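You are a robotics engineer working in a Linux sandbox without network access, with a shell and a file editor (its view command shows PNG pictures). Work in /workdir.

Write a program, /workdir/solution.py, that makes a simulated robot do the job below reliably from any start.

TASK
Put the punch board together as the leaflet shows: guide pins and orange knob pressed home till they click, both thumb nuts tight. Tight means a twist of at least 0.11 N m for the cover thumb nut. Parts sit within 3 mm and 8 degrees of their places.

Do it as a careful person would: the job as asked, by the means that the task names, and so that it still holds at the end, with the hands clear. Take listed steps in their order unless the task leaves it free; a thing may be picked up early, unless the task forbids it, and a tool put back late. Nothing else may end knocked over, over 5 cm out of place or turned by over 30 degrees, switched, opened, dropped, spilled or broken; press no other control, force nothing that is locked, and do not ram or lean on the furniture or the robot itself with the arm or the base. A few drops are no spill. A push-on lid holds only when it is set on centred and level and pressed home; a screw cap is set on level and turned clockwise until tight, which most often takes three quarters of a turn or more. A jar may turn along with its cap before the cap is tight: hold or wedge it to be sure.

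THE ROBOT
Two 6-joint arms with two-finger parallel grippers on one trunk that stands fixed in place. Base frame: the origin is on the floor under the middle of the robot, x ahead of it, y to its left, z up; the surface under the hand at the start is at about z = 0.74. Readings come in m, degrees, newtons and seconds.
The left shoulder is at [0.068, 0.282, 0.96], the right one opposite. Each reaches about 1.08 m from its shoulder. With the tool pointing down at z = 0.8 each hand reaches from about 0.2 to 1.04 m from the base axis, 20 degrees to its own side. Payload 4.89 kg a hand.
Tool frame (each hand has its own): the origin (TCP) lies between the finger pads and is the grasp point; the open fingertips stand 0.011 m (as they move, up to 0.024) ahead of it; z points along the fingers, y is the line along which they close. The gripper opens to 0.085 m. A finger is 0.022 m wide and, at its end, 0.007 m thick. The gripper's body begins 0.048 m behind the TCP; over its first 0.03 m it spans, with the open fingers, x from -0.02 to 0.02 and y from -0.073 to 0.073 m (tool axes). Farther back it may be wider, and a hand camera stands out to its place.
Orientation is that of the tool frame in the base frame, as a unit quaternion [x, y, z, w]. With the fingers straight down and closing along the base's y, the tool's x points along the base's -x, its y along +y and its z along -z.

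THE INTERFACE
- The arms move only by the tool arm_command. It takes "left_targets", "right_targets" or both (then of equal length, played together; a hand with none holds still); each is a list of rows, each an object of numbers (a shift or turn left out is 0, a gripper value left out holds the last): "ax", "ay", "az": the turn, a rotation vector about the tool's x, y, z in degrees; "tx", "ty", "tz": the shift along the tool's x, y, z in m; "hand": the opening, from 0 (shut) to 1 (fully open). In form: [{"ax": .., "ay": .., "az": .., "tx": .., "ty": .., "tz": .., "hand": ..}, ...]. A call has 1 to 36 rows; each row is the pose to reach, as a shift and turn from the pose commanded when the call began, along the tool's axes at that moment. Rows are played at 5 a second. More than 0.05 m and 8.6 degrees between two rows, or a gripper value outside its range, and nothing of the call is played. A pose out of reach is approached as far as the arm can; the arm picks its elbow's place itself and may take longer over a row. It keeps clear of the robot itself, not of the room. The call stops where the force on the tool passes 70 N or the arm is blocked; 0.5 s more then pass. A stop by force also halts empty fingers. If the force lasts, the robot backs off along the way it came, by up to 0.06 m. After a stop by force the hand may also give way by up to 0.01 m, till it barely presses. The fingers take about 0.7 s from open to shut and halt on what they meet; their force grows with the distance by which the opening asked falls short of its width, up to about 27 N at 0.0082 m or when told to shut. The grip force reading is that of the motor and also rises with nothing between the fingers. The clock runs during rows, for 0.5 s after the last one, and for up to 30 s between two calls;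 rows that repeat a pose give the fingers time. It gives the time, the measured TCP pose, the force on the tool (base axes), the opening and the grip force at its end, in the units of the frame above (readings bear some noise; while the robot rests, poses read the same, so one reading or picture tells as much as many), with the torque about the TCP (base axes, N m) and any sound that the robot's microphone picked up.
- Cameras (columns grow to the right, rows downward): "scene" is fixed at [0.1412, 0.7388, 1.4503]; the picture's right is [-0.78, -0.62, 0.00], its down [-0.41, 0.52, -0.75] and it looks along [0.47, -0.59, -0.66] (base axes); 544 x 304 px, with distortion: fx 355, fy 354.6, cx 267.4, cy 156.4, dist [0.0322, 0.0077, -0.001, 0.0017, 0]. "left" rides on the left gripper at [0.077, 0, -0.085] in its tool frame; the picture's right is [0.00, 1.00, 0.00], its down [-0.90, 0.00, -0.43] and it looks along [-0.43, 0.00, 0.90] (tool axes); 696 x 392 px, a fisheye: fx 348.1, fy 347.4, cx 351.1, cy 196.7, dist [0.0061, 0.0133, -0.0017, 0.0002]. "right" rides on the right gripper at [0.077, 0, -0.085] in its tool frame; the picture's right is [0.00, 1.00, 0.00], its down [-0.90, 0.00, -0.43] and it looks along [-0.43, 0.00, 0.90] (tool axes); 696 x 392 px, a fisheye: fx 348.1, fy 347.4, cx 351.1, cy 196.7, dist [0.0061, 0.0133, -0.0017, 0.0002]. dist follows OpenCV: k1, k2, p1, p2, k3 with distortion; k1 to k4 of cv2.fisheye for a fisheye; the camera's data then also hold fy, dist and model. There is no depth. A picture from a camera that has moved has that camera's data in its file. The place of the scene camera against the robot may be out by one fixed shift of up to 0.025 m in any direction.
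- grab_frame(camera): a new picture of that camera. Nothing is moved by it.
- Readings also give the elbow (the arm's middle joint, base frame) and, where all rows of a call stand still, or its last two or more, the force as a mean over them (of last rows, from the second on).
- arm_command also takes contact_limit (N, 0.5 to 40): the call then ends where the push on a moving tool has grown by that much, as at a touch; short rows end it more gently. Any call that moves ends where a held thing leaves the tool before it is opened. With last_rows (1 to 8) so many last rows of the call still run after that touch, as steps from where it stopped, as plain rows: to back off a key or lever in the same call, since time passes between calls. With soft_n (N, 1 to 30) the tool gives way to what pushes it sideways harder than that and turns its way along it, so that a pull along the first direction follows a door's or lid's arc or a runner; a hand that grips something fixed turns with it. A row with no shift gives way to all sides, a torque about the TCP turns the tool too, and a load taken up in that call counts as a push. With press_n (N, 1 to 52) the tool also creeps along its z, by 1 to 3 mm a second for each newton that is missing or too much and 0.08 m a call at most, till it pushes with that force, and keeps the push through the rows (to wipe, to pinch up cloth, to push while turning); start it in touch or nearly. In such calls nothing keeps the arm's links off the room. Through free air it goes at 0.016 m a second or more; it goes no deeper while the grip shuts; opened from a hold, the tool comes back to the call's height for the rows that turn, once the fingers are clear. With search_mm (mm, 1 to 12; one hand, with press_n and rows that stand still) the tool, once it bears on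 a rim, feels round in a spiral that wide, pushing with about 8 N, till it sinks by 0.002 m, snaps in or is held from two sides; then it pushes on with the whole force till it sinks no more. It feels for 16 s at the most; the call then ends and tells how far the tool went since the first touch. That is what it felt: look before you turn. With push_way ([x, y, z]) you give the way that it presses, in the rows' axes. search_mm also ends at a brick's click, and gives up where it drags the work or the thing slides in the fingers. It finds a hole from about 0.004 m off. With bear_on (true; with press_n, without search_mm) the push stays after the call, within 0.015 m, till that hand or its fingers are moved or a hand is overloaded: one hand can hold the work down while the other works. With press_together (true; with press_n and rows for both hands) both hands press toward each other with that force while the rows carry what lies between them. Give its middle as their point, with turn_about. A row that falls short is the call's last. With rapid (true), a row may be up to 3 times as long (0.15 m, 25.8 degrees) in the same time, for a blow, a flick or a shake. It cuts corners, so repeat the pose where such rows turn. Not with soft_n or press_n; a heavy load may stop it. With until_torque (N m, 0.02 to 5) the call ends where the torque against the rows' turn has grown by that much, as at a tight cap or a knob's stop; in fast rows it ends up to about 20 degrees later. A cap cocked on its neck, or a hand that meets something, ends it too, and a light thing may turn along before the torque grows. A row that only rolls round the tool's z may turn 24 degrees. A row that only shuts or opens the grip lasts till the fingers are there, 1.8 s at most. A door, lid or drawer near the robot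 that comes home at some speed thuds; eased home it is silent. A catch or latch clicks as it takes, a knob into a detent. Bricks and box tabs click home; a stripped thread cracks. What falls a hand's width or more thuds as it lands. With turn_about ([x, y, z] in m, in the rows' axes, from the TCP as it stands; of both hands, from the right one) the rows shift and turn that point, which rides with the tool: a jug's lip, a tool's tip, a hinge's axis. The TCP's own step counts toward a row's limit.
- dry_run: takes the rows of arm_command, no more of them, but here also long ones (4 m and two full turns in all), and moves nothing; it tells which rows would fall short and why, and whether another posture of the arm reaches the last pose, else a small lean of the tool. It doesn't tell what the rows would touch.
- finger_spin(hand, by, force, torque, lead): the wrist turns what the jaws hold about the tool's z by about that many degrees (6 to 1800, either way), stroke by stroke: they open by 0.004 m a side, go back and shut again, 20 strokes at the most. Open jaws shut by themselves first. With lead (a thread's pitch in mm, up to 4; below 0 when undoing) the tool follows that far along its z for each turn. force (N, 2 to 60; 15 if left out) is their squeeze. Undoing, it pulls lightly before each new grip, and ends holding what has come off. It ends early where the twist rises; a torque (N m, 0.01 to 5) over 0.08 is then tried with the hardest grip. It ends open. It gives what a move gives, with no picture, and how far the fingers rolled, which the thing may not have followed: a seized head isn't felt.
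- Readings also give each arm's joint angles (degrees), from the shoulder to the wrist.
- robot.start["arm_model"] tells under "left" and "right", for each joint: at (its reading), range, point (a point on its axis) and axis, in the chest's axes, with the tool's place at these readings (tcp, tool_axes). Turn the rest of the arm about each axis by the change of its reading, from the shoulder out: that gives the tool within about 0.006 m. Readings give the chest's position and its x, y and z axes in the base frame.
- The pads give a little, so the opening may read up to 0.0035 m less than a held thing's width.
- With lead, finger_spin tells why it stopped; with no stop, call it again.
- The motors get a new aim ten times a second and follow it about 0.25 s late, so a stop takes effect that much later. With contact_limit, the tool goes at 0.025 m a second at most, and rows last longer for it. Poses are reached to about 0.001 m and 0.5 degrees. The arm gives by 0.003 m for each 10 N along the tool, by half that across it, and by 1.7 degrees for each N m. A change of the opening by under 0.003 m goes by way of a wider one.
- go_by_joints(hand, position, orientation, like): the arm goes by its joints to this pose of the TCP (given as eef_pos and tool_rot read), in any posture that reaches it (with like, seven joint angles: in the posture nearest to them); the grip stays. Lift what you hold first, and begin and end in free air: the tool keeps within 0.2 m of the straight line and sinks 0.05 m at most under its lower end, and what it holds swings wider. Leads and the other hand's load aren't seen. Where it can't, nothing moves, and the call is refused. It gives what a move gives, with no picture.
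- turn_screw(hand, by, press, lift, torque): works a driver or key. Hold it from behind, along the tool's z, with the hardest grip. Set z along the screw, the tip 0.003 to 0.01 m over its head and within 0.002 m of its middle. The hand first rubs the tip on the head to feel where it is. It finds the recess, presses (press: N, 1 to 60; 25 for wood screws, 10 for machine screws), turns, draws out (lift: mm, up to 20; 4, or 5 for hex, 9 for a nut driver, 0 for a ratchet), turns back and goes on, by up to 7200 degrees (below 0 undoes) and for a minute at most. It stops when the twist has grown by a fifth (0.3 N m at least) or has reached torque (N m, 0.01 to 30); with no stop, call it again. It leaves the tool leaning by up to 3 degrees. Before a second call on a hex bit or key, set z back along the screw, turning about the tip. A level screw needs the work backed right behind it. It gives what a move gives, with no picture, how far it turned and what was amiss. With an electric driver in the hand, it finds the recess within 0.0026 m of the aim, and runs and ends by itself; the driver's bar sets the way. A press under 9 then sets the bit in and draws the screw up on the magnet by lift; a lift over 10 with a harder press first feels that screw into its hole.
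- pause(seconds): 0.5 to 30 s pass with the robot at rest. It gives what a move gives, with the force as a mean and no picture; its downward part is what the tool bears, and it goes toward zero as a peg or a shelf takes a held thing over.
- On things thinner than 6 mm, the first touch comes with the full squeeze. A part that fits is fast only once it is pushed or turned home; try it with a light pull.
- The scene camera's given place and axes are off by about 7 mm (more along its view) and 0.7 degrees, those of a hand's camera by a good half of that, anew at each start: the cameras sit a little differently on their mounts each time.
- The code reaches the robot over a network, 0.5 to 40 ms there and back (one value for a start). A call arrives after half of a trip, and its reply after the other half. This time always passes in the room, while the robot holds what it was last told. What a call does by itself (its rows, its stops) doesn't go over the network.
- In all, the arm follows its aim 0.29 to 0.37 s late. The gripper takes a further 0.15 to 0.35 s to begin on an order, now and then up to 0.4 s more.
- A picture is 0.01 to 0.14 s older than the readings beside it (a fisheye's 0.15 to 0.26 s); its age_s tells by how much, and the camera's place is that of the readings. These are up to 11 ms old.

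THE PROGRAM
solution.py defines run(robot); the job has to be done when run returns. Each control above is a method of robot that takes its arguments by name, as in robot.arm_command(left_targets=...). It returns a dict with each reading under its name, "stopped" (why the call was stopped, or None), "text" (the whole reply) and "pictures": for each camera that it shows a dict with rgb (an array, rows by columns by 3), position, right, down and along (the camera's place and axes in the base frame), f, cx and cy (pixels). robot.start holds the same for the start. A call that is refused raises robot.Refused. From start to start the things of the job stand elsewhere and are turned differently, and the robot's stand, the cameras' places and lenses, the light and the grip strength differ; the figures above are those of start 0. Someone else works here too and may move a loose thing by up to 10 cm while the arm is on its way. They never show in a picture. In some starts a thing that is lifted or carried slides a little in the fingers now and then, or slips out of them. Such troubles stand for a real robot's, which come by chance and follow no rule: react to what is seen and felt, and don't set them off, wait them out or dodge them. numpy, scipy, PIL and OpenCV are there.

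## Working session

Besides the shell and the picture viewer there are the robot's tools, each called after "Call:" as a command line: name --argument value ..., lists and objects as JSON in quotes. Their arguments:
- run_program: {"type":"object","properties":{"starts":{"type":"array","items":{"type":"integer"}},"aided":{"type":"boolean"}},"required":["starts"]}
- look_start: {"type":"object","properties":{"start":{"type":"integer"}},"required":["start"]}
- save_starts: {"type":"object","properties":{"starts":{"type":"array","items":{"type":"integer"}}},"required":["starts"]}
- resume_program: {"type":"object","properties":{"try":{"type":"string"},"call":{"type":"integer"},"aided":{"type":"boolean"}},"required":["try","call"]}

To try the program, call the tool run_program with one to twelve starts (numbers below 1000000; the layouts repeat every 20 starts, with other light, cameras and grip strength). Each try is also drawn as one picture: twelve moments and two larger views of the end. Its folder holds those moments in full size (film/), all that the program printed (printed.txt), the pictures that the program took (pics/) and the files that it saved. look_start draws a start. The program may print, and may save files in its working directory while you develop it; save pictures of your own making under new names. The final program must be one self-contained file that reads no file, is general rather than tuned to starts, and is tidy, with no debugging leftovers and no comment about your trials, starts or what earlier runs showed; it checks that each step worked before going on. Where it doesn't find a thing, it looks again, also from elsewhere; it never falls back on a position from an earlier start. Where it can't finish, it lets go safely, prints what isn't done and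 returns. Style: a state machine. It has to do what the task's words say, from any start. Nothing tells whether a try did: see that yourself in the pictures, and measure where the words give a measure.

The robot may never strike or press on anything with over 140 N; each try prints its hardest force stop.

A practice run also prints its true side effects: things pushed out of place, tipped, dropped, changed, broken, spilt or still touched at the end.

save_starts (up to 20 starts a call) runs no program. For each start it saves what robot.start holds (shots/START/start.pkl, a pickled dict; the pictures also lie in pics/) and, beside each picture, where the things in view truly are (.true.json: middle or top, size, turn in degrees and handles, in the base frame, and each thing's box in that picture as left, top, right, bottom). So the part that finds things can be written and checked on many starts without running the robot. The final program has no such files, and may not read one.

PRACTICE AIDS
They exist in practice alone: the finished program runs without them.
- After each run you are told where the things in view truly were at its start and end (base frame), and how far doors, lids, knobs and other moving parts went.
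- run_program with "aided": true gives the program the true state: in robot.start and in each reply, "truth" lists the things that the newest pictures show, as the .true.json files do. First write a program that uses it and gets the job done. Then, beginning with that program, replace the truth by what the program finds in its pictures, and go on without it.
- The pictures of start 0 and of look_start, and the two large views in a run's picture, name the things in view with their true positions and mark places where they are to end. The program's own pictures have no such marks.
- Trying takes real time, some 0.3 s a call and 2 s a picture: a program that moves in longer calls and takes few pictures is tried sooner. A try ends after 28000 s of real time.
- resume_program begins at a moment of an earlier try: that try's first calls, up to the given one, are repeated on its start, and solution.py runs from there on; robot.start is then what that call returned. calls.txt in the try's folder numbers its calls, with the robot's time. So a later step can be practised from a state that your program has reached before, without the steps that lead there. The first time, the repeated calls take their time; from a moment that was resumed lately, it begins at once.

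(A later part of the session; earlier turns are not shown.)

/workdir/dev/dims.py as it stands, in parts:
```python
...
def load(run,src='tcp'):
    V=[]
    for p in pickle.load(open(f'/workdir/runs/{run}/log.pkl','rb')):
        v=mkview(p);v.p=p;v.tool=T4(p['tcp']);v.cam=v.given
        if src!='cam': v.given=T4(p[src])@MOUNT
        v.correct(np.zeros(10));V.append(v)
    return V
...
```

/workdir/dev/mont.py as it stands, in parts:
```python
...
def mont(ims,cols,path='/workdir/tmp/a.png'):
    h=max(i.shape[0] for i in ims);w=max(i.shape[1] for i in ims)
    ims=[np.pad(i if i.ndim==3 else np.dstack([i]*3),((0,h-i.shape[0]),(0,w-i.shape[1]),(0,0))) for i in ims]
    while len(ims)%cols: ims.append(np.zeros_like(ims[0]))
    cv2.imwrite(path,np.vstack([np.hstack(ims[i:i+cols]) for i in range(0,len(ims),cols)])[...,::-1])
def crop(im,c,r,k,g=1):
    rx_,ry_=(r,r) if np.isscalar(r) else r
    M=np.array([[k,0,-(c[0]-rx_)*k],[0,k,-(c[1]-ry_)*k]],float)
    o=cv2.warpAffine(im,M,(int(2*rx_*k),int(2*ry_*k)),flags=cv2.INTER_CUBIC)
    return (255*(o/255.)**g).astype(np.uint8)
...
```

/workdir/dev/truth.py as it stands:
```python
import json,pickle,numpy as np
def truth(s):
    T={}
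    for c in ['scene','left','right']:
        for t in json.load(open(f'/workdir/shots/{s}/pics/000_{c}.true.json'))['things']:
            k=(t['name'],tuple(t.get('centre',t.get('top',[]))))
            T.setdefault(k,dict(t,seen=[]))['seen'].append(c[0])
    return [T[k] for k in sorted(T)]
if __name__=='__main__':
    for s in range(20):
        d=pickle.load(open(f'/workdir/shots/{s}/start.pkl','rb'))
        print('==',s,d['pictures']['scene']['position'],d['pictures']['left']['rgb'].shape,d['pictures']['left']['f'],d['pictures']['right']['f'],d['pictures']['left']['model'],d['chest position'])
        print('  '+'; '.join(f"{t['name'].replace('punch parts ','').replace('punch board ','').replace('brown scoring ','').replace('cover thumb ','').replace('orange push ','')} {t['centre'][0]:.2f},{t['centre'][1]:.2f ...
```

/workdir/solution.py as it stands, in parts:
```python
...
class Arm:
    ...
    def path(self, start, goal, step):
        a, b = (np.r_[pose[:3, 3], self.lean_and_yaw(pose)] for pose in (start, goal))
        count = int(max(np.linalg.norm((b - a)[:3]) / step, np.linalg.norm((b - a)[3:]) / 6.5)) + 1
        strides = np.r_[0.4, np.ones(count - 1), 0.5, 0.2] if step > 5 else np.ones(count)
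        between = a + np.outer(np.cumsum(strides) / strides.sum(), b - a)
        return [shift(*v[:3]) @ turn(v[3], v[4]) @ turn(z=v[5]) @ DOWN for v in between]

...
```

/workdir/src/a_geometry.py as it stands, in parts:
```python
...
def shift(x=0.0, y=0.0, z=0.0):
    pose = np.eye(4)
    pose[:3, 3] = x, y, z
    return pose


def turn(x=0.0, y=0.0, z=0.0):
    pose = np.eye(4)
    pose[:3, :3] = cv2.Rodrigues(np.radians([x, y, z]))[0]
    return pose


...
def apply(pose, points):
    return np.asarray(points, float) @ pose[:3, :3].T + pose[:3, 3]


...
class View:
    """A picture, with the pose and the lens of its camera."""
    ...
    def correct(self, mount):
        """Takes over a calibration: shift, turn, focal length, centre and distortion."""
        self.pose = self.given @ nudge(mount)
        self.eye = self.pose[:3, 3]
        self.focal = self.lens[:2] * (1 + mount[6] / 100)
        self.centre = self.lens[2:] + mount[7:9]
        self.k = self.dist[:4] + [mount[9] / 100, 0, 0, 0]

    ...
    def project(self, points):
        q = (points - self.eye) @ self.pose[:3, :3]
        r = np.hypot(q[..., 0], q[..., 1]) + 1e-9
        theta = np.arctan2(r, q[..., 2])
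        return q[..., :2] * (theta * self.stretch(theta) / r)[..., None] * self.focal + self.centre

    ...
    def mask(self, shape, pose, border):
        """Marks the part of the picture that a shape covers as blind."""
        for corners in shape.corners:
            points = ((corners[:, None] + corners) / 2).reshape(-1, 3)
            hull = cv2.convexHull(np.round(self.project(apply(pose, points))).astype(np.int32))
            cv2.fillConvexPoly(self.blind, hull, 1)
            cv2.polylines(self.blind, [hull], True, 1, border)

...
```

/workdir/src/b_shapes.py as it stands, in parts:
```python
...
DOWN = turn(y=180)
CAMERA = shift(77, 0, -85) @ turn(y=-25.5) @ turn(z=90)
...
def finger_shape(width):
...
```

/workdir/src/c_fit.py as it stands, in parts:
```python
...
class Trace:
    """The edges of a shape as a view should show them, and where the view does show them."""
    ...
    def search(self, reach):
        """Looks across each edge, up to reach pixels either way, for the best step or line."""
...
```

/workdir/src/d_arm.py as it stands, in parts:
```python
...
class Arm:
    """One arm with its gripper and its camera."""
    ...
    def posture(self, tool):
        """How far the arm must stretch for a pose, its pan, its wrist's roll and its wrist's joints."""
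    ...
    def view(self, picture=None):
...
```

```bash
cd /workdir; cat > /tmp/v.py <<'E'
import sys,pickle;sys.path.insert(0,'dev')
from mont import *
V,T=pickle.load(open('runs/006_start0/survey.pkl','rb'))
print([(v['tag'],v['side']) for v in V])
mont([v['rgb'] for v in V if v['tag'] in('start','survey')][:12],3,'tmp/a.png')
L=pickle.load(open('runs/004_start9/log.pkl','rb'))+pickle.load(open('runs/005_start9/log.pkl','rb'))
print([(p['tag'],p['hand'][0]) for p in L])
E
python3 /tmp/v.py; sed -n '/^def run/,$p' runs/006_start0/solution.py; ls runs/002_start1/pics runs/003_start9/pics | head -60
```

```text
[('start', 'right'), ('start', 'left'), ('survey', 'right'), ('survey', 'right'), ('survey', 'right'), ('survey', 'right'), ('survey', 'right'), ('survey', 'right'), ('survey', 'right'), ('survey', 'right'), ('survey', 'right'), ('cal', 'right'), ('cal', 'right'), ('cal', 'right'), ('cal', 'right'), ('cal', 'right'), ('cal', 'right'), ('cal', 'right'), ('cal', 'right'), ('survey', 'left'), ('survey', 'left'), ('survey', 'left'), ('survey', 'left'), ('survey', 'left'), ('survey', 'left'), ('survey', 'left'), ('survey', 'left'), ('survey', 'left'), ('cal', 'left'), ('cal', 'left'), ('cal', 'left'), ('cal', 'left'), ('cal', 'left'), ('cal', 'left'), ('cal', 'left'), ('cal', 'left')]
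[('base', 'r'), ('base', 'r'), ('base', 'r'), ('base', 'r'), ('pocket', 'r'), ('pocket', 'r'), ('pocket', 'r'), ('pocket', 'r'), ('holder', 'r'), ('holder', 'r'), ('holder', 'r'), ('holder', 'r'), ('die', 'r'), ('die', 'r'), ('die', 'r'), ('die', 'r'), ('nut', 'r'), ('nut', 'r'), ('nut', 'r'), ('nut', 'r'), ('knob', 'r'), ('knob', 'r'), ('knob', 'r'), ('knob', 'r'), ('block', 'r'), ('block', 'r'), ('block', 'r'), ('block', 'r'), ('cover', 'r'), ('cover', 'r'), ('cover', 'r'), ('cover', 'r'), ('stylus', 'r'), ('stylus', 'r'), ('stylus', 'r'), ('stylus', 'r'), ('punch', 'r'), ('punch', 'r'), ('punch', 'r'), ('punch', 'r'), ('spring', 'l'), ('spring', 'l'), ('spring', 'l'), ('spring', 'l'), ('pins', 'l'), ('pins', 'l'), ('pins', 'l'), ('pins', 'l'), ('cm', 'l'), ('cm', 'l'), ('cm', 'l'), ('cm', 'l'), ('inch', 'l'), ('inch', 'l'), ('inch', 'l'), ('inch', 'l'), ('peg', 'l'), ('peg', 'l'), ('peg', 'l'), ('peg', 'l'), ('cal', 'r'), ('cal', 'r'), ('cal', 'r'), ('cal', 'r'), ('cal', 'r'), ('cal', 'r'), ('cal', 'r'), ('cal', 'r'), ('cal', 'r'), ('cal', 'r'), ('cal2', 'r'), ('die', 'r'), ('die', 'r'), ('nut', 'r'), ('knob', 'r'), ('block', 'r'), ('block', 'r'), ('cover', 'r'), ('cover', 'r'), ('cover', 'r'), ('cover', 'r'), ('stylus', 'r'), ('stylus', 'r'), ('punch', 'r'), ('punch', 'r'), ('punch', 'r'), ('punch', 'r'), ('punch', 'r'), ('fing', 'r'), ('fing', 'r'), ('fing', 'r'), ('fing', 'r'), ('fing', 'r'), ('fing', 'r'), ('cal', 'l'), ('cal', 'l'), ('cal', 'l'), ('cal', 'l'), ('cal', 'l'), ('cal', 'l'), ('cal', 'l'), ('cal', 'l'), ('cal', 'l'), ('cal', 'l'), ('cal2', 'l'), ('spring', 'l'), ('spring', 'l'), ('spring', 'l'), ('pins', 'l'), ('pins', 'l')]
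def run(robot):
    t0=time.time();log=[];truth={}
    def tr(r):
        for t in r.get('truth',[]): truth[(t['name'],tuple(t['centre']))]=t
    tr(robot.start)
    B=[t for t in truth.values() if t['name']=='punch board base'][0];c=np.array([*B['centre'][:2],.75])*1000
    arms=[Arm(robot,'right'),Arm(robot,'left')]
    def snap(a,tag,pic=None):
        v=a.view(pic);v.tag=tag;v.width=a.width;log.append(v.__dict__)
    def go(a,T):
        if not a.reaches(T): print('skip',a.side,T[:3,3].round(),a.posture(T)[:3]);return False
        r=a.move(T,rest=2);tr(r);d=gap(T,a.tool);E.append(np.r_[(a.tool-T)[:3,3],turn_of(a.tool@inv(T))])
        if d[0]>2 or r['stopped']: print('short',d,r['stopped'],a.posture(T)[:3],r[a.side+'_joint angles'])
        return True
    E=[]
    for a in arms: snap(a,'start',robot.start['pictures'][a.side])
    go(arms[1],shift(480,450,1000)@DOWN)
    for a in arms:
        xs=[(610,-20),(760,-15),(min(c[0]+190,915),5)]
        for y in (470,270,70):
            for x,p in xs:
                if go(a,shift(x,c[1]*.5+y*a.sign,930)@turn(y=-p)@DOWN): snap(a,'survey')
            xs=xs[::-1]
        y0=heading(c-a.shoulder)
        for yaw,pitch,roll,d in [(0,20,0,250),(-70,0,0,230),(-140,0,0,270),(0,0,22,250),(0,-12,0,300),(0,0,-22,250),(70,0,0,270),(140,0,0,230)]:
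            if go(a,viewpoint(c,d,y0+yaw,pitch,roll)): snap(a,'cal')
        go(a,shift(480,450*a.sign,1000)@DOWN)
    print(np.std(E,0).round(2),np.mean(E,0).round(2),round(time.time()-t0),time.strftime('%X'))
    pickle.dump((log,list(truth.values())),open('survey.pkl','wb'))
runs/002_start1/pics:
000_left.json
000_left.png
000_right.json
000_right.png
000_scene.json
000_scene.png

runs/003_start9/pics:
000_left.json
000_left.png
000_right.json
000_right.png
000_scene.json
000_scene.png
003_right.json
003_right.png
006_right.json
006_right.png
008_right.json
008_right.png
010_right.json
010_right.png
013_right.json
013_right.png
015_right.json
015_right.png
017_right.json
017_right.png
020_right.json
020_right.png
022_right.json
022_right.png
024_right.json
024_right.png
027_right.json
027_right.png
029_right.json
029_right.png
031_right.json
031_right.png
```

View /workdir/tmp/a.png

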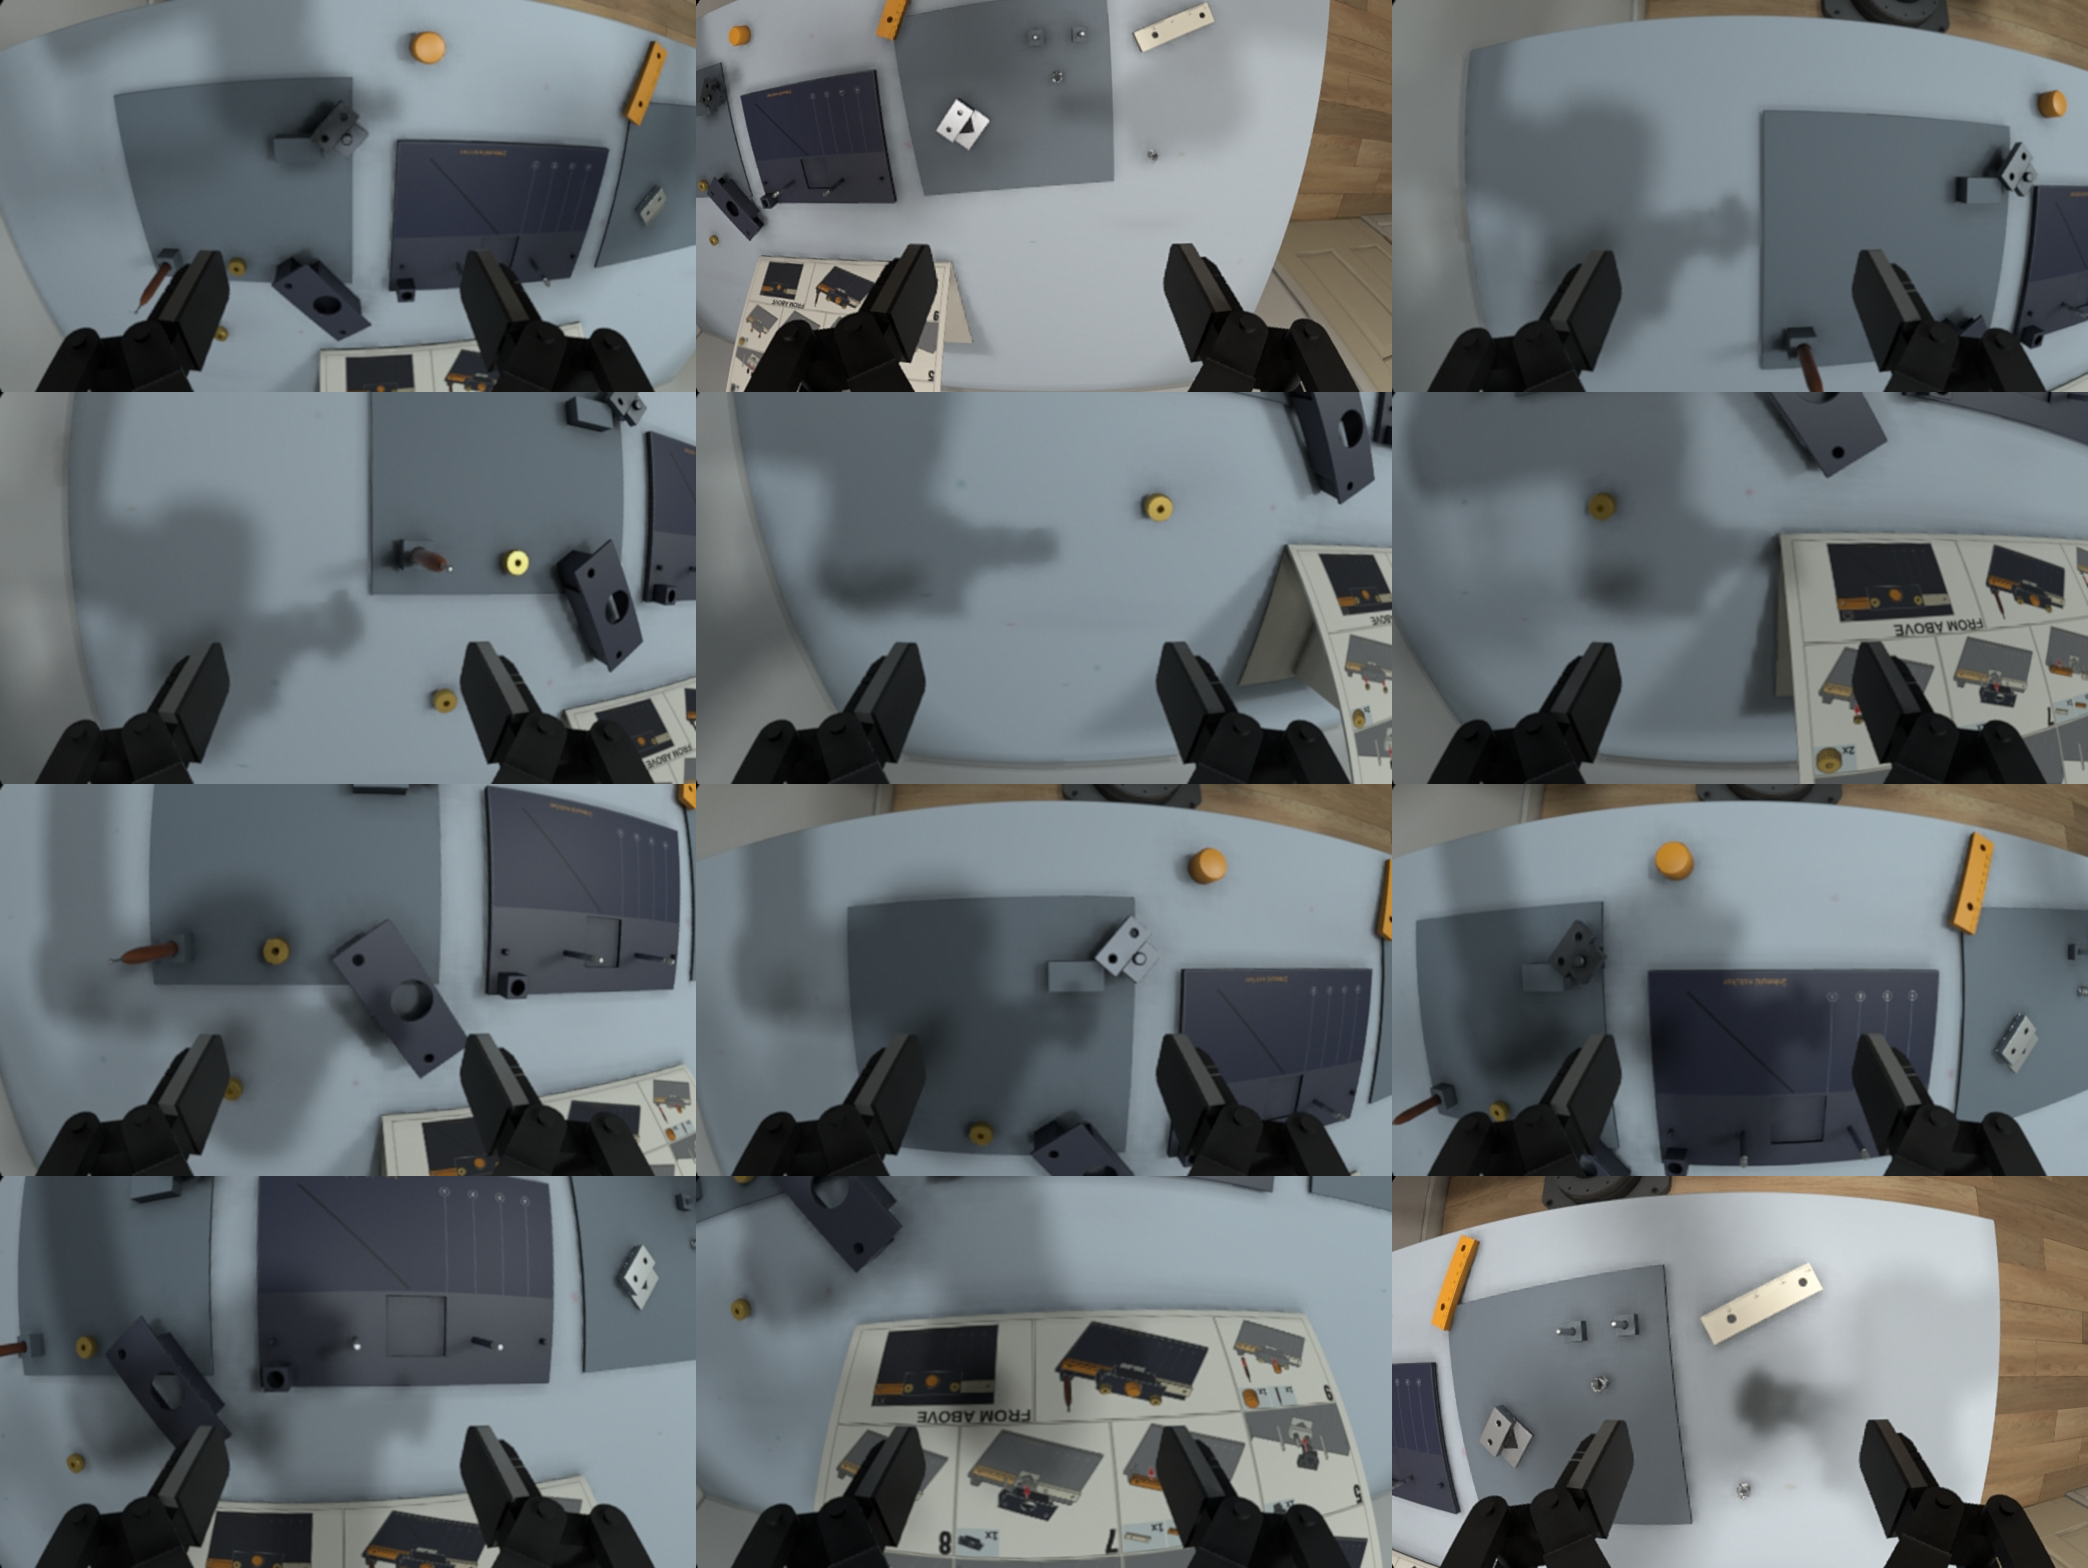

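```bash
cd /workdir; cat > dev/env.py <<'E'
import sys,pickle,glob,time,json,os
sys.path.insert(0,'/workdir/dev')
from mont import mont,crop
from truth import truth
for _f in sorted(glob.glob('/workdir/src/*.py')): exec(compile(open(_f).read(),_f,'exec'))
np.set_printoptions(suppress=True,linewidth=200,precision=2)
def T4(t):
    T=shift(*t[0]*1000);T[:3,:3]=t[1];return T
def closeups():
    V=[];m=pickle.load(open('/workdir/tmp/m9t.pkl','rb'))
    for run in('004_start9','005_start9'):
        for p in pickle.load(open(f'/workdir/runs/{run}/log.pkl','rb')):
            tool=T4(p['tcp']);v=View(p,tool@CAMERA);v.tool=tool;v.tag=p['tag'];v.side=p['hand'];v.correct(m[v.side]);v.mask(finger_shape(85),tool,5);V.append(v)
    return lambda *t:[v for v in V if v.tag in t]
def draw(view,shape,pose,k=3,r=None,g=.6,others=(),size=None,dots=True):
    t=Trace(view,shape,pose,others)
    if len(t.points)<2: return np.zeros((10,10,3),np.uint8)
    t.search(2);lo,hi=t.pixels.min(0),t.pixels.max(0);c=(lo+hi)/2
    r=r or (hi-lo).max()/2+8
    if size: k=size/2/r
    im=np.ascontiguousarray(crop(view.rgb,c,r,k,g))
    for p,q,o in zip(t.pixels,t.quality,t.offset) if dots else ():
        x=(p-c+r)*k;cv2.circle(im,(int(x[0]*16),int(x[1]*16)),12,(0,255,0) if q>.4 and abs(o)<.8 else (255,0,0),-1,cv2.LINE_AA,4)
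    return im
def ps(p): return '(%.1f %.1f %.1f | %.1f %.1f %.1f)'%(*p[:3,3],*Rotation.from_matrix(p[:3,:3]).as_euler('ZYX',degrees=True))
E
cat > /tmp/v.py <<'E'
exec(open('dev/env.py').read())
C=closeups();T=truth(9);ims=[]
for tag,name,r in [('spring','coil',16),('pins','guide',26),('nut','thumb',18),('knob','knob',24),('stylus','stylus',60),('cm','centi',58),('inch','inch',58),('punch','notch',36)]:
    vs=C(tag);print(tag,len(vs))
    for v in (vs[:1]+vs[-2:]):
        c=min([np.array(t['centre'])*1000 for t in T if name in t['name']],key=lambda c:np.linalg.norm(v.project(c)-(350,150)))
        rr=r*348/np.linalg.norm(c-v.eye);ims.append(crop(v.rgb,v.project(c),rr,130/rr,.7))
mont(ims,6)
E
python3 /tmp/v.py
```

```text
spring 7
pins 6Traceback (most recent call last):
  File "/tmp/v.py", line 6, in <module>
    c=min([np.array(t['centre'])*1000 for t in T if name in t['name']],key=lambda c:np.linalg.norm(v.project(c)-(350,150)))
ValueError: min() iterable argument is empty
```

View /workdir/tmp/a.png

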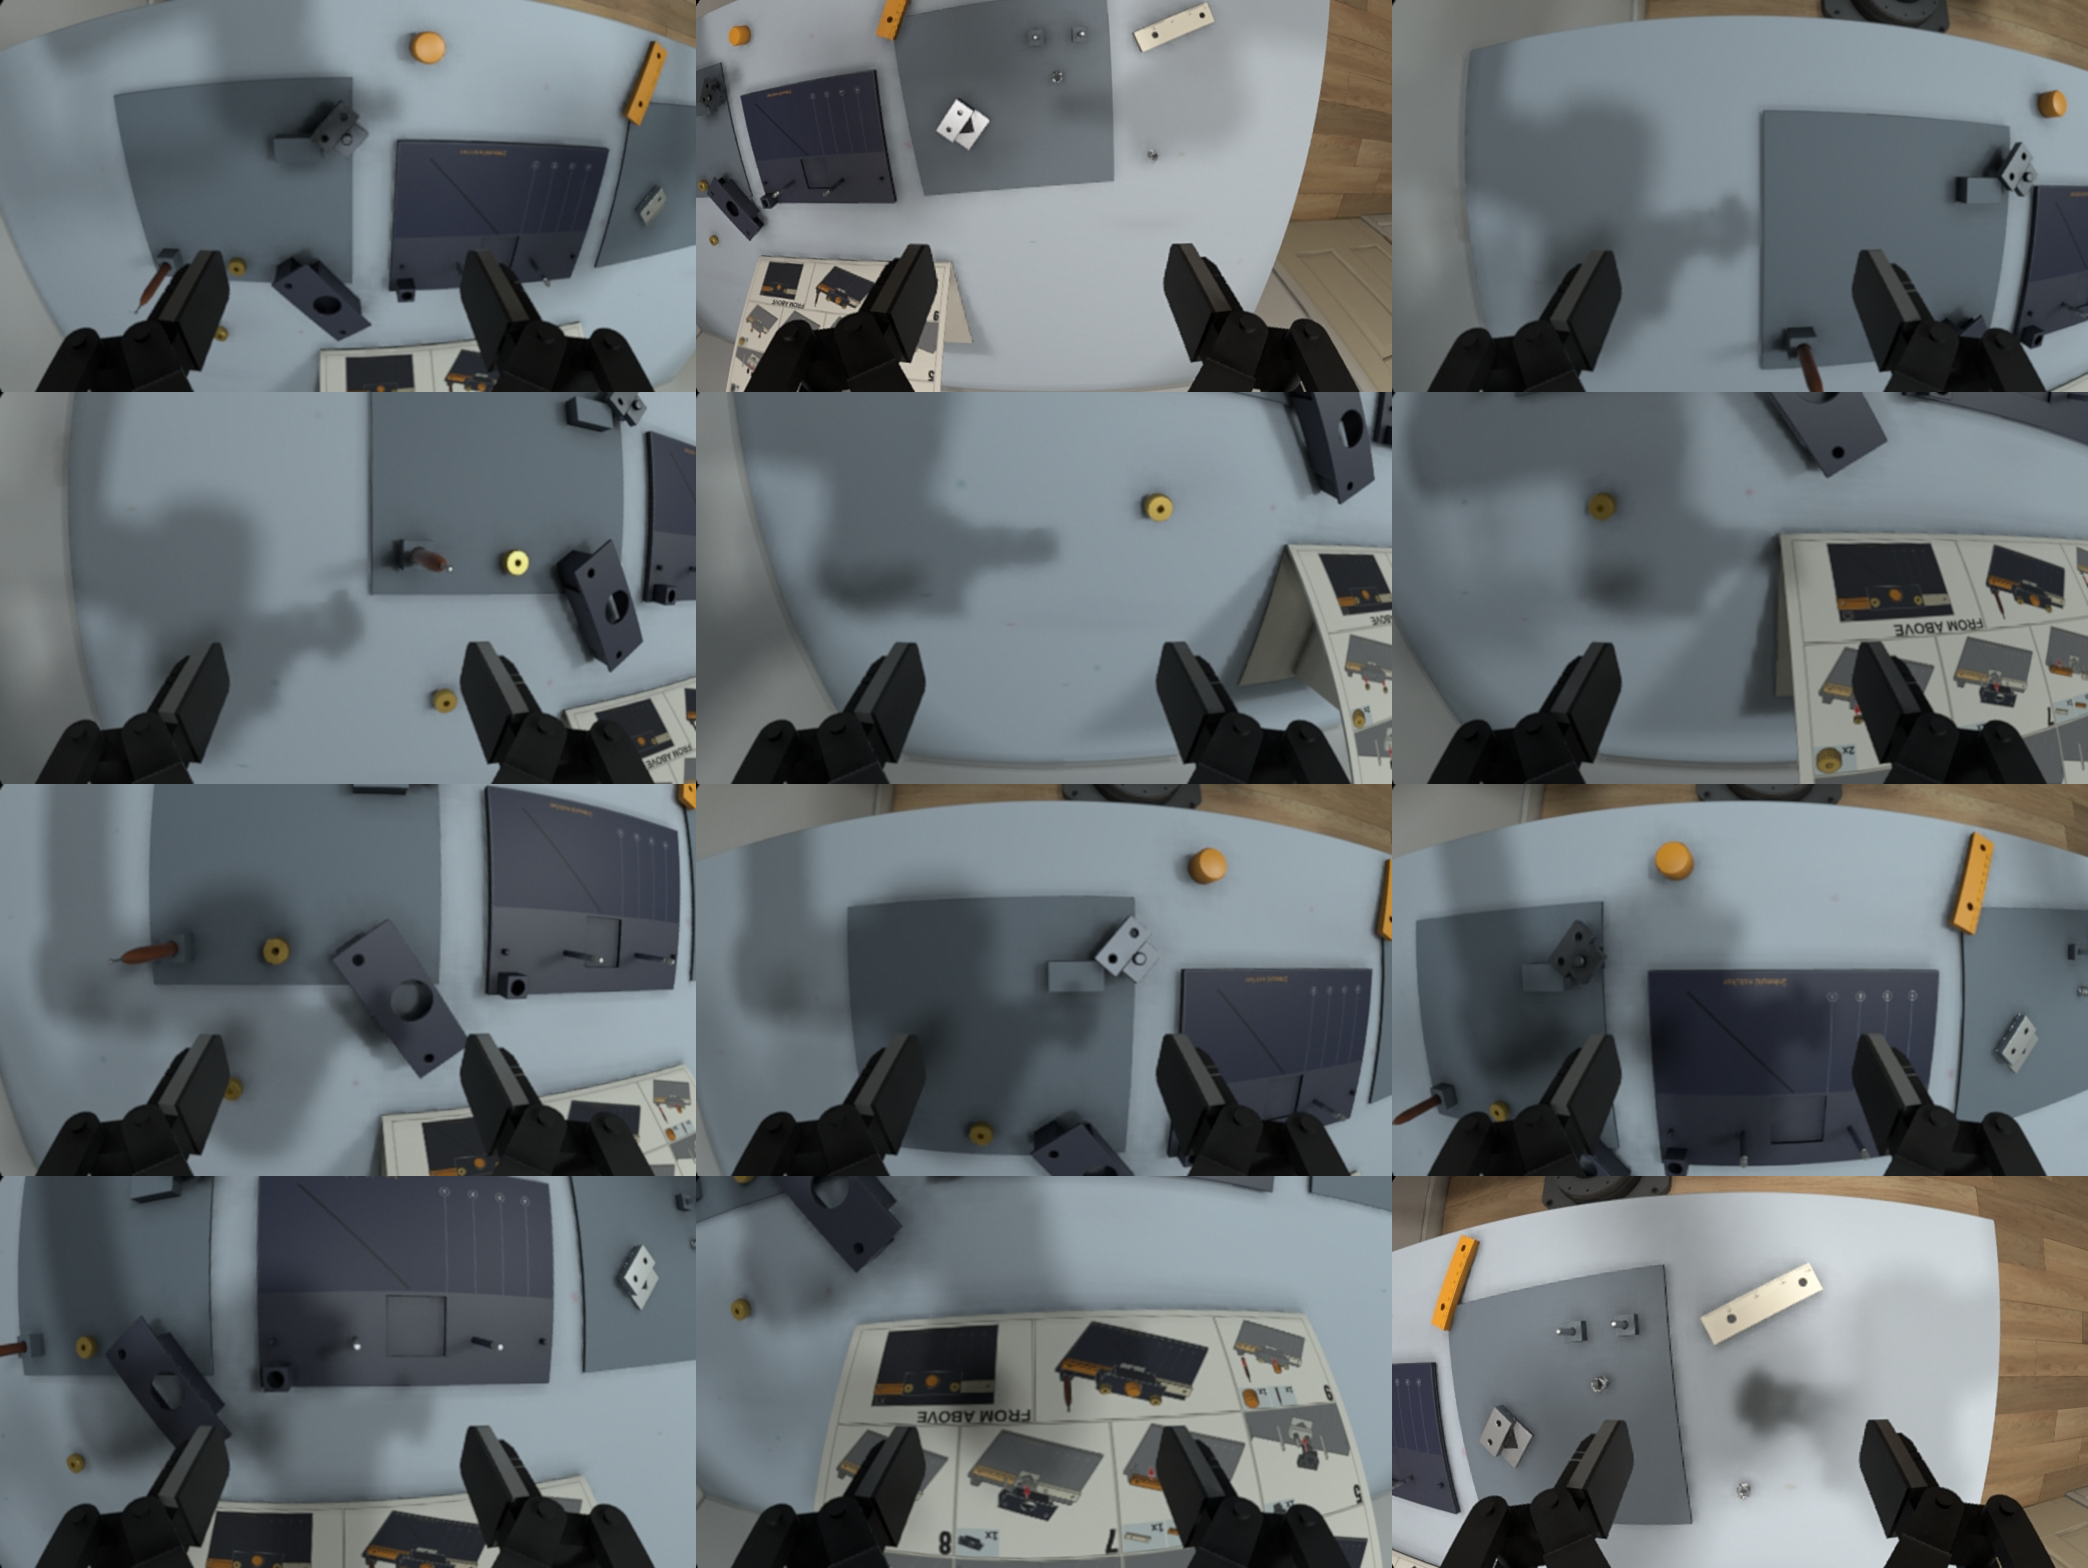

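```bash
cd /workdir; sed -n '/^def run/,$p' runs/005_start9/solution.py | head -50; python3 -c "
import sys;sys.path.insert(0,'dev')
from truth import *
for t in truth(9): print(t['name'],t['centre'],t['yaw'],t['tilt'])"
```

```text
def run(robot):
    b=Bot(robot); t0=time.time()
    B=np.array([0.74,-0.061,0.75]);Rb=rz(-86)
    def up(h):
        q=b.cmd[h][0].copy();q[2]=max(q[2],0.93);b.move(h,q)
    def lk(h,tag,target,dist,yaw,pitch,roll=0,off=-0.1,via=True):
        R=rz(yaw)@ry(-pitch)@rx(roll)@DOWN
        d=R@CAM_R@np.array([0,off,1.0]); d/=np.linalg.norm(d);p=np.array(target)-d*dist-R@CAM_P
        if via: up(h);b.move(h,[p[0],p[1],max(p[2],.93)],R)
        b.move(h,p,R,hold=3); b.snap(h,tag)
    for h in ('right','left'):
        for yaw,pitch,roll,d in [(0,-25,0,.28),(0,20,0,.24),(0,-5,25,.24),(0,-5,-25,.24),(70,0,0,.2),(140,-25,0,.26),(70,-20,0,.3),(0,0,0,.19),(-70,10,0,.22),(-140,-10,0,.24)]:
            lk(h,'cal',B+Rb@[0,0.02,0],d,yaw,pitch,roll,via=False)
        robot.pause(seconds=1);b.snap(h,'cal2')
        if h=='right':
            for n,p,d,ys in [('die',[0.538,-0.114,0.747],0.15,(-20,60)),('nut',[0.588,-0.178,0.747],0.14,(30,)),('knob',[0.537,-0.592,0.753],0.15,(0,)),('block',[0.622,-0.30,0.753],0.15,(0,70)),('cover',[0.825,-0.3,0.76],0.19,(-70,-20,40,85)),('stylus',[0.78,-0.48,0.80],0.2,(-40,30)),('punch',[0.963,-0.443,0.751],0.15,(-110,-60,0,50,100))]:
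                for y in ys: lk(h,n,p,d,y,30)
            up(h);b.move(h,[0.56,-0.45,0.85],DOWN)
            b.move(h,[0.62,-0.60,0.80],rz(-90)@DOWN)
            for w in (0.085,0.06,0.045,0.025,0.01,0):
                r=b.move(h,b.cmd[h][0],hand=w,hold=5);b.snap(h,'fing');print(w,r[h+'_width'],r[h+'_grip_force'],r['t'])
            for w in (0,0.025,0.05,0.085):
                b.move(h,[0.62,-0.60,0.775],rz(-90)@DOWN,hand=w,hold=5)
                r=b.move(h,[0.62,-0.60,0.745],step=.001,contact_limit=3);print(w,r[h+'_eef_pos'],r[h+'_force'],r['t'])
            print(r['text'])
        else:
            for n,p,d,ys in [('spring',[0.523,0.127,0.747],0.135,(-60,0,60)),('pins',[0.622,0.30,0.76],0.15,(-20,30))]:
                for y in ys: lk(h,n,p,d,y,30)
        up(h)
        b.move(h,[0.5,-0.4 if h=='right' else 0.4,1.0],DOWN)
    b.save();print(time.time()-t0)
brown scoring stylus [0.78, -0.48, 0.8] -90.0 0
centimetre fence [0.556, 0.358, 0.75] -41.0 6
coil spring [0.523, 0.127, 0.747] 82.0 0
coil spring [0.646, 0.223, 0.753] -42.0 0
cover thumb nut [0.588, -0.178, 0.747] -111.0 0
cover thumb nut [0.727, -0.481, 0.753] 2.0 0
die block [0.538, -0.114, 0.747] -172.0 0
first punch parts board [0.695, 0.234, 0.749] -88.0 0
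head cover [0.825, -0.3, 0.761] 8.0 4
inch fence [0.748, 0.37, 0.75] -43.0 7
notch punch [0.963, -0.443, 0.751] -147.0 36
orange push knob [0.537, -0.592, 0.753] 88.0 0
punch board base [0.74, -0.061, 0.772] -86.0 0
second punch parts board [0.695, -0.385, 0.754] -90.0 0
```

```bash
cd /workdir; cat > /tmp/v.py <<'E'
exec(open('dev/env.py').read())
C=closeups();T=truth(9)+[dict(name='guide',centre=[.622,.277,.762])];ims=[]
for tag,name,r in [('spring','coil',16),('pins','guide',26),('nut','thumb',18),('knob','knob',24),('stylus','stylus',60),('cm','centi',58),('inch','inch',58),('punch','notch',36)]:
    vs=C(tag)
    for v in (vs[:1]+vs[-2:]):
        c=min([np.array(t['centre'])*1000 for t in T if name in t['name']],key=lambda c:np.linalg.norm(v.project(c)-(350,150)))
        rr=r*348/np.linalg.norm(c-v.eye);ims.append(crop(v.rgb,v.project(c),rr,120/rr,.7))
mont(ims,6)
E
python3 /tmp/v.py
```

```text
(no output)
```

View /workdir/tmp/a.png

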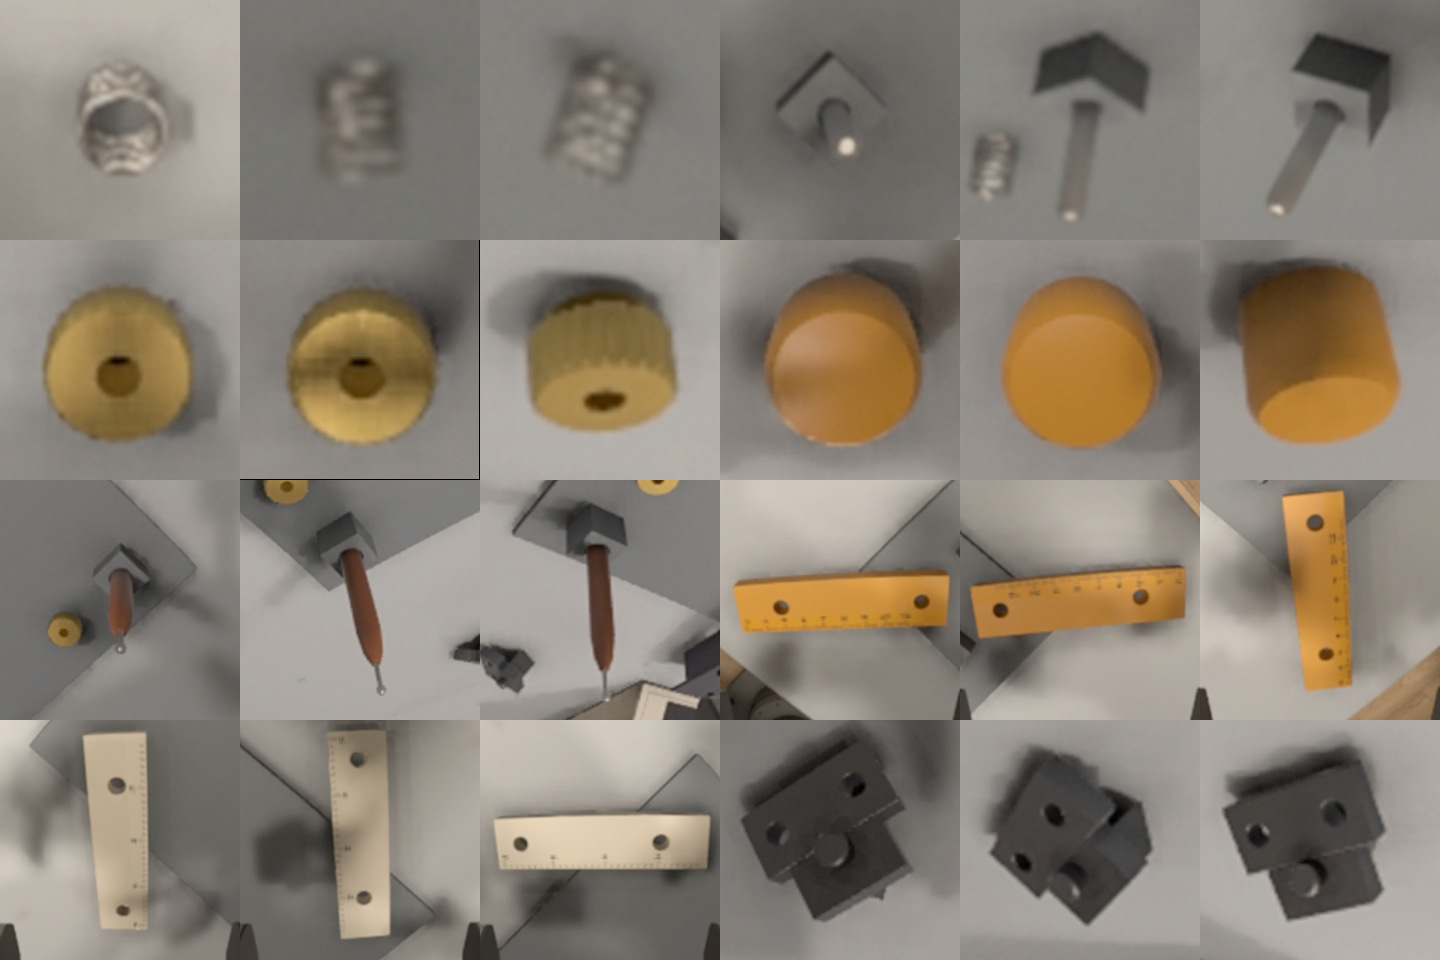

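```bash
cd /workdir; cat >> dev/env.py <<'E'
class Fake:
    def __init__(s,n): s.start=pickle.load(open(f'/workdir/shots/{n%20}/start.pkl','rb'))
E
cat > /tmp/v.py <<'E'
exec(open('dev/env.py').read())
for s in range(20):
    r=Fake(s);A=[Arm(r,'left'),Arm(r,'right')];T=truth(s)
    b=[t for t in T if 'base' in t['name']][0];B=shift(b['centre'][0]*1000,b['centre'][1]*1000,740)@turn(z=b['yaw'])
    st=lambda p:'%d/%d'%tuple(a.posture(shift(*p)@DOWN)[0] for a in A)
    print(s,b['centre'][:2],b['yaw'],A[0].shoulder.round(),[st(apply(B,p)) for p in [(-78,55,100),(-50,55,100),(0,55,100),(50,55,100),(112,83,130)]],[(t['name'][-6:],st(np.array(t['centre'])*1000+[0,0,70])) for t in T if 'board' not in t['name'] and min(a.posture(shift(*np.array(t['centre'])*1000+[0,0,70])@DOWN)[0] for a in A)>770])
print(r.start['arm_model']['left'])
E
python3 /tmp/v.py
```

```text
0 [0.68, -0.031] -90.0 [ 60. 420. 960.] ['670/720', '684/704', '711/678', '740/654', '805/661'] []
1 [0.771, -0.029] -74.0 [ 60. 420. 960.] ['723/783', '742/775', '777/764', '813/755', '883/781'] [(' block', '912/913')]
2 [0.725, 0.015] 95.0 [ 60. 420. 960.] ['685/610', '666/622', '634/646', '604/672', '553/692'] []
3 [0.775, 0.12] -90.0 [ 60. 420. 960.] ['700/886', '708/869', '725/839', '745/812', '802/810'] [('mb nut', '990/859'), ('h knob', '993/771')]
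4 [0.79, -0.046] -86.0 [ 60. 420. 960.] ['768/802', '782/790', '810/770', '839/753', '904/768'] [('h knob', '1073/777')]
5 [0.667, 0.072] -17.0 [ 60. 420. 960.] ['512/688', '539/701', '589/726', '638/754', '702/818'] []
6 [0.772, 0.066] 109.0 [ 60. 420. 960.] ['716/690', '695/696', '657/708', '620/724', '564/727'] [('mb nut', '1014/779'), (' cover', '903/780'), (' punch', '870/863')]
7 [0.736, 0.038] -85.0 [ 60. 420. 960.] ['683/802', '696/788', '721/764', '749/742', '813/750'] []
8 [0.775, 0.008] 179.0 [ 60. 420. 960.] ['819/774', '795/749', '752/704', '710/661', '683/600'] [('mb nut', '1031/789'), (' fence', '796/1020')]
9 [0.74, -0.061] -86.0 [ 60. 420. 960.] ['731/751', '746/739', '775/718', '806/701', '872/716'] [(' punch', '1146/799')]
10 [0.704, 0.033] 170.0 [ 60. 420. 960.] ['743/708', '717/686', '672/648', '627/612', '593/557'] [(' punch', '1086/806'), ('h knob', '964/790')]
11 [0.663, 0.037] -160.0 [ 60. 420. 960.] ['705/717', '687/690', '658/641', '630/593', '631/534'] []
12 [0.667, -0.071] -86.0 [ 60. 420. 960.] ['673/684', '689/671', '721/649', '754/630', '822/644'] []
13 [0.835, 0.021] -90.0 [ 60. 420. 960.] ['789/878', '799/863', '820/839', '842/816', '902/823'] [('spring', '792/1067'), ('mb nut', '949/857'), ('mb nut', '1046/865')]
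14 [0.718, -0.07] 103.0 [ 60. 420. 960.] ['748/574', '725/579', '685/591', '646/607', '587/612'] [(' fence', '773/1044'), (' punch', '844/805')]
15 [0.781, 0.13] -170.0 [ 60. 420. 960.] ['771/853', '748/828', '706/782', '666/736', '643/675'] [('h knob', '880/827')]
16 [0.664, -0.044] -98.0 [ 60. 420. 960.] ['676/703', '687/685', '709/654', '733/624', '795/623'] []
17 [0.883, -0.024] 40.0 [ 60. 420. 960.] ['756/724', '765/751', '783/800', '804/849', '813/911'] [('stylus', '1122/777'), ('mb nut', '1107/789'), (' cover', '1031/826'), (' fence', '878/1160')]
18 [0.822, 0.091] -90.0 [ 60. 420. 960.] ['754/906', '762/890', '780/862', '800/837', '857/838'] []
19 [0.763, -0.027] -109.0 [ 60. 420. 960.] ['772/799', '776/778', '786/742', '798/707', '848/694'] [('h knob', '1126/811')]
{'at': [9.71, 17.76, 0.0, 91.78, 109.54, 90.0, 9.71], 'range': [[-170.0, 170.0], [-95.0, 112.0], [0.0, 0.0], [2.0, 164.0], [-66.0, 273.0], [-170.0, 170.0], [-175.0, 175.0]], 'point': [[0.06, 0.42, 0.0], [0.0367, 0.284, 0.0], [0.0367, 0.284, 0.0], [0.1866, 0.3912, 0.4048], [0.5507, 0.3289, 0.2737], [0.5293, 0.2037, 0.2737], [0.6279, 0.1868, 0.1737]], 'axis': [[0.0, 0.0, -1.0], [0.1687, 0.9857, 0.0], [0.0, 0.0, 0.0], [0.1687, 0.9857, 0.0], [-0.1687, -0.9857, 0.0], [0.9857, -0.1687, 0.0], [0.0, 0.0001, 1.0]], 'slides': [False, False, False, False, False, False, False], 'tcp': [0.6279, 0.1868, 0.0316], 'tool_axes': [[-1.0, 0.0, 0.0], [0.0, 1.0, -0.0001], [0.0, -0.0001, -1.0]]}
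```

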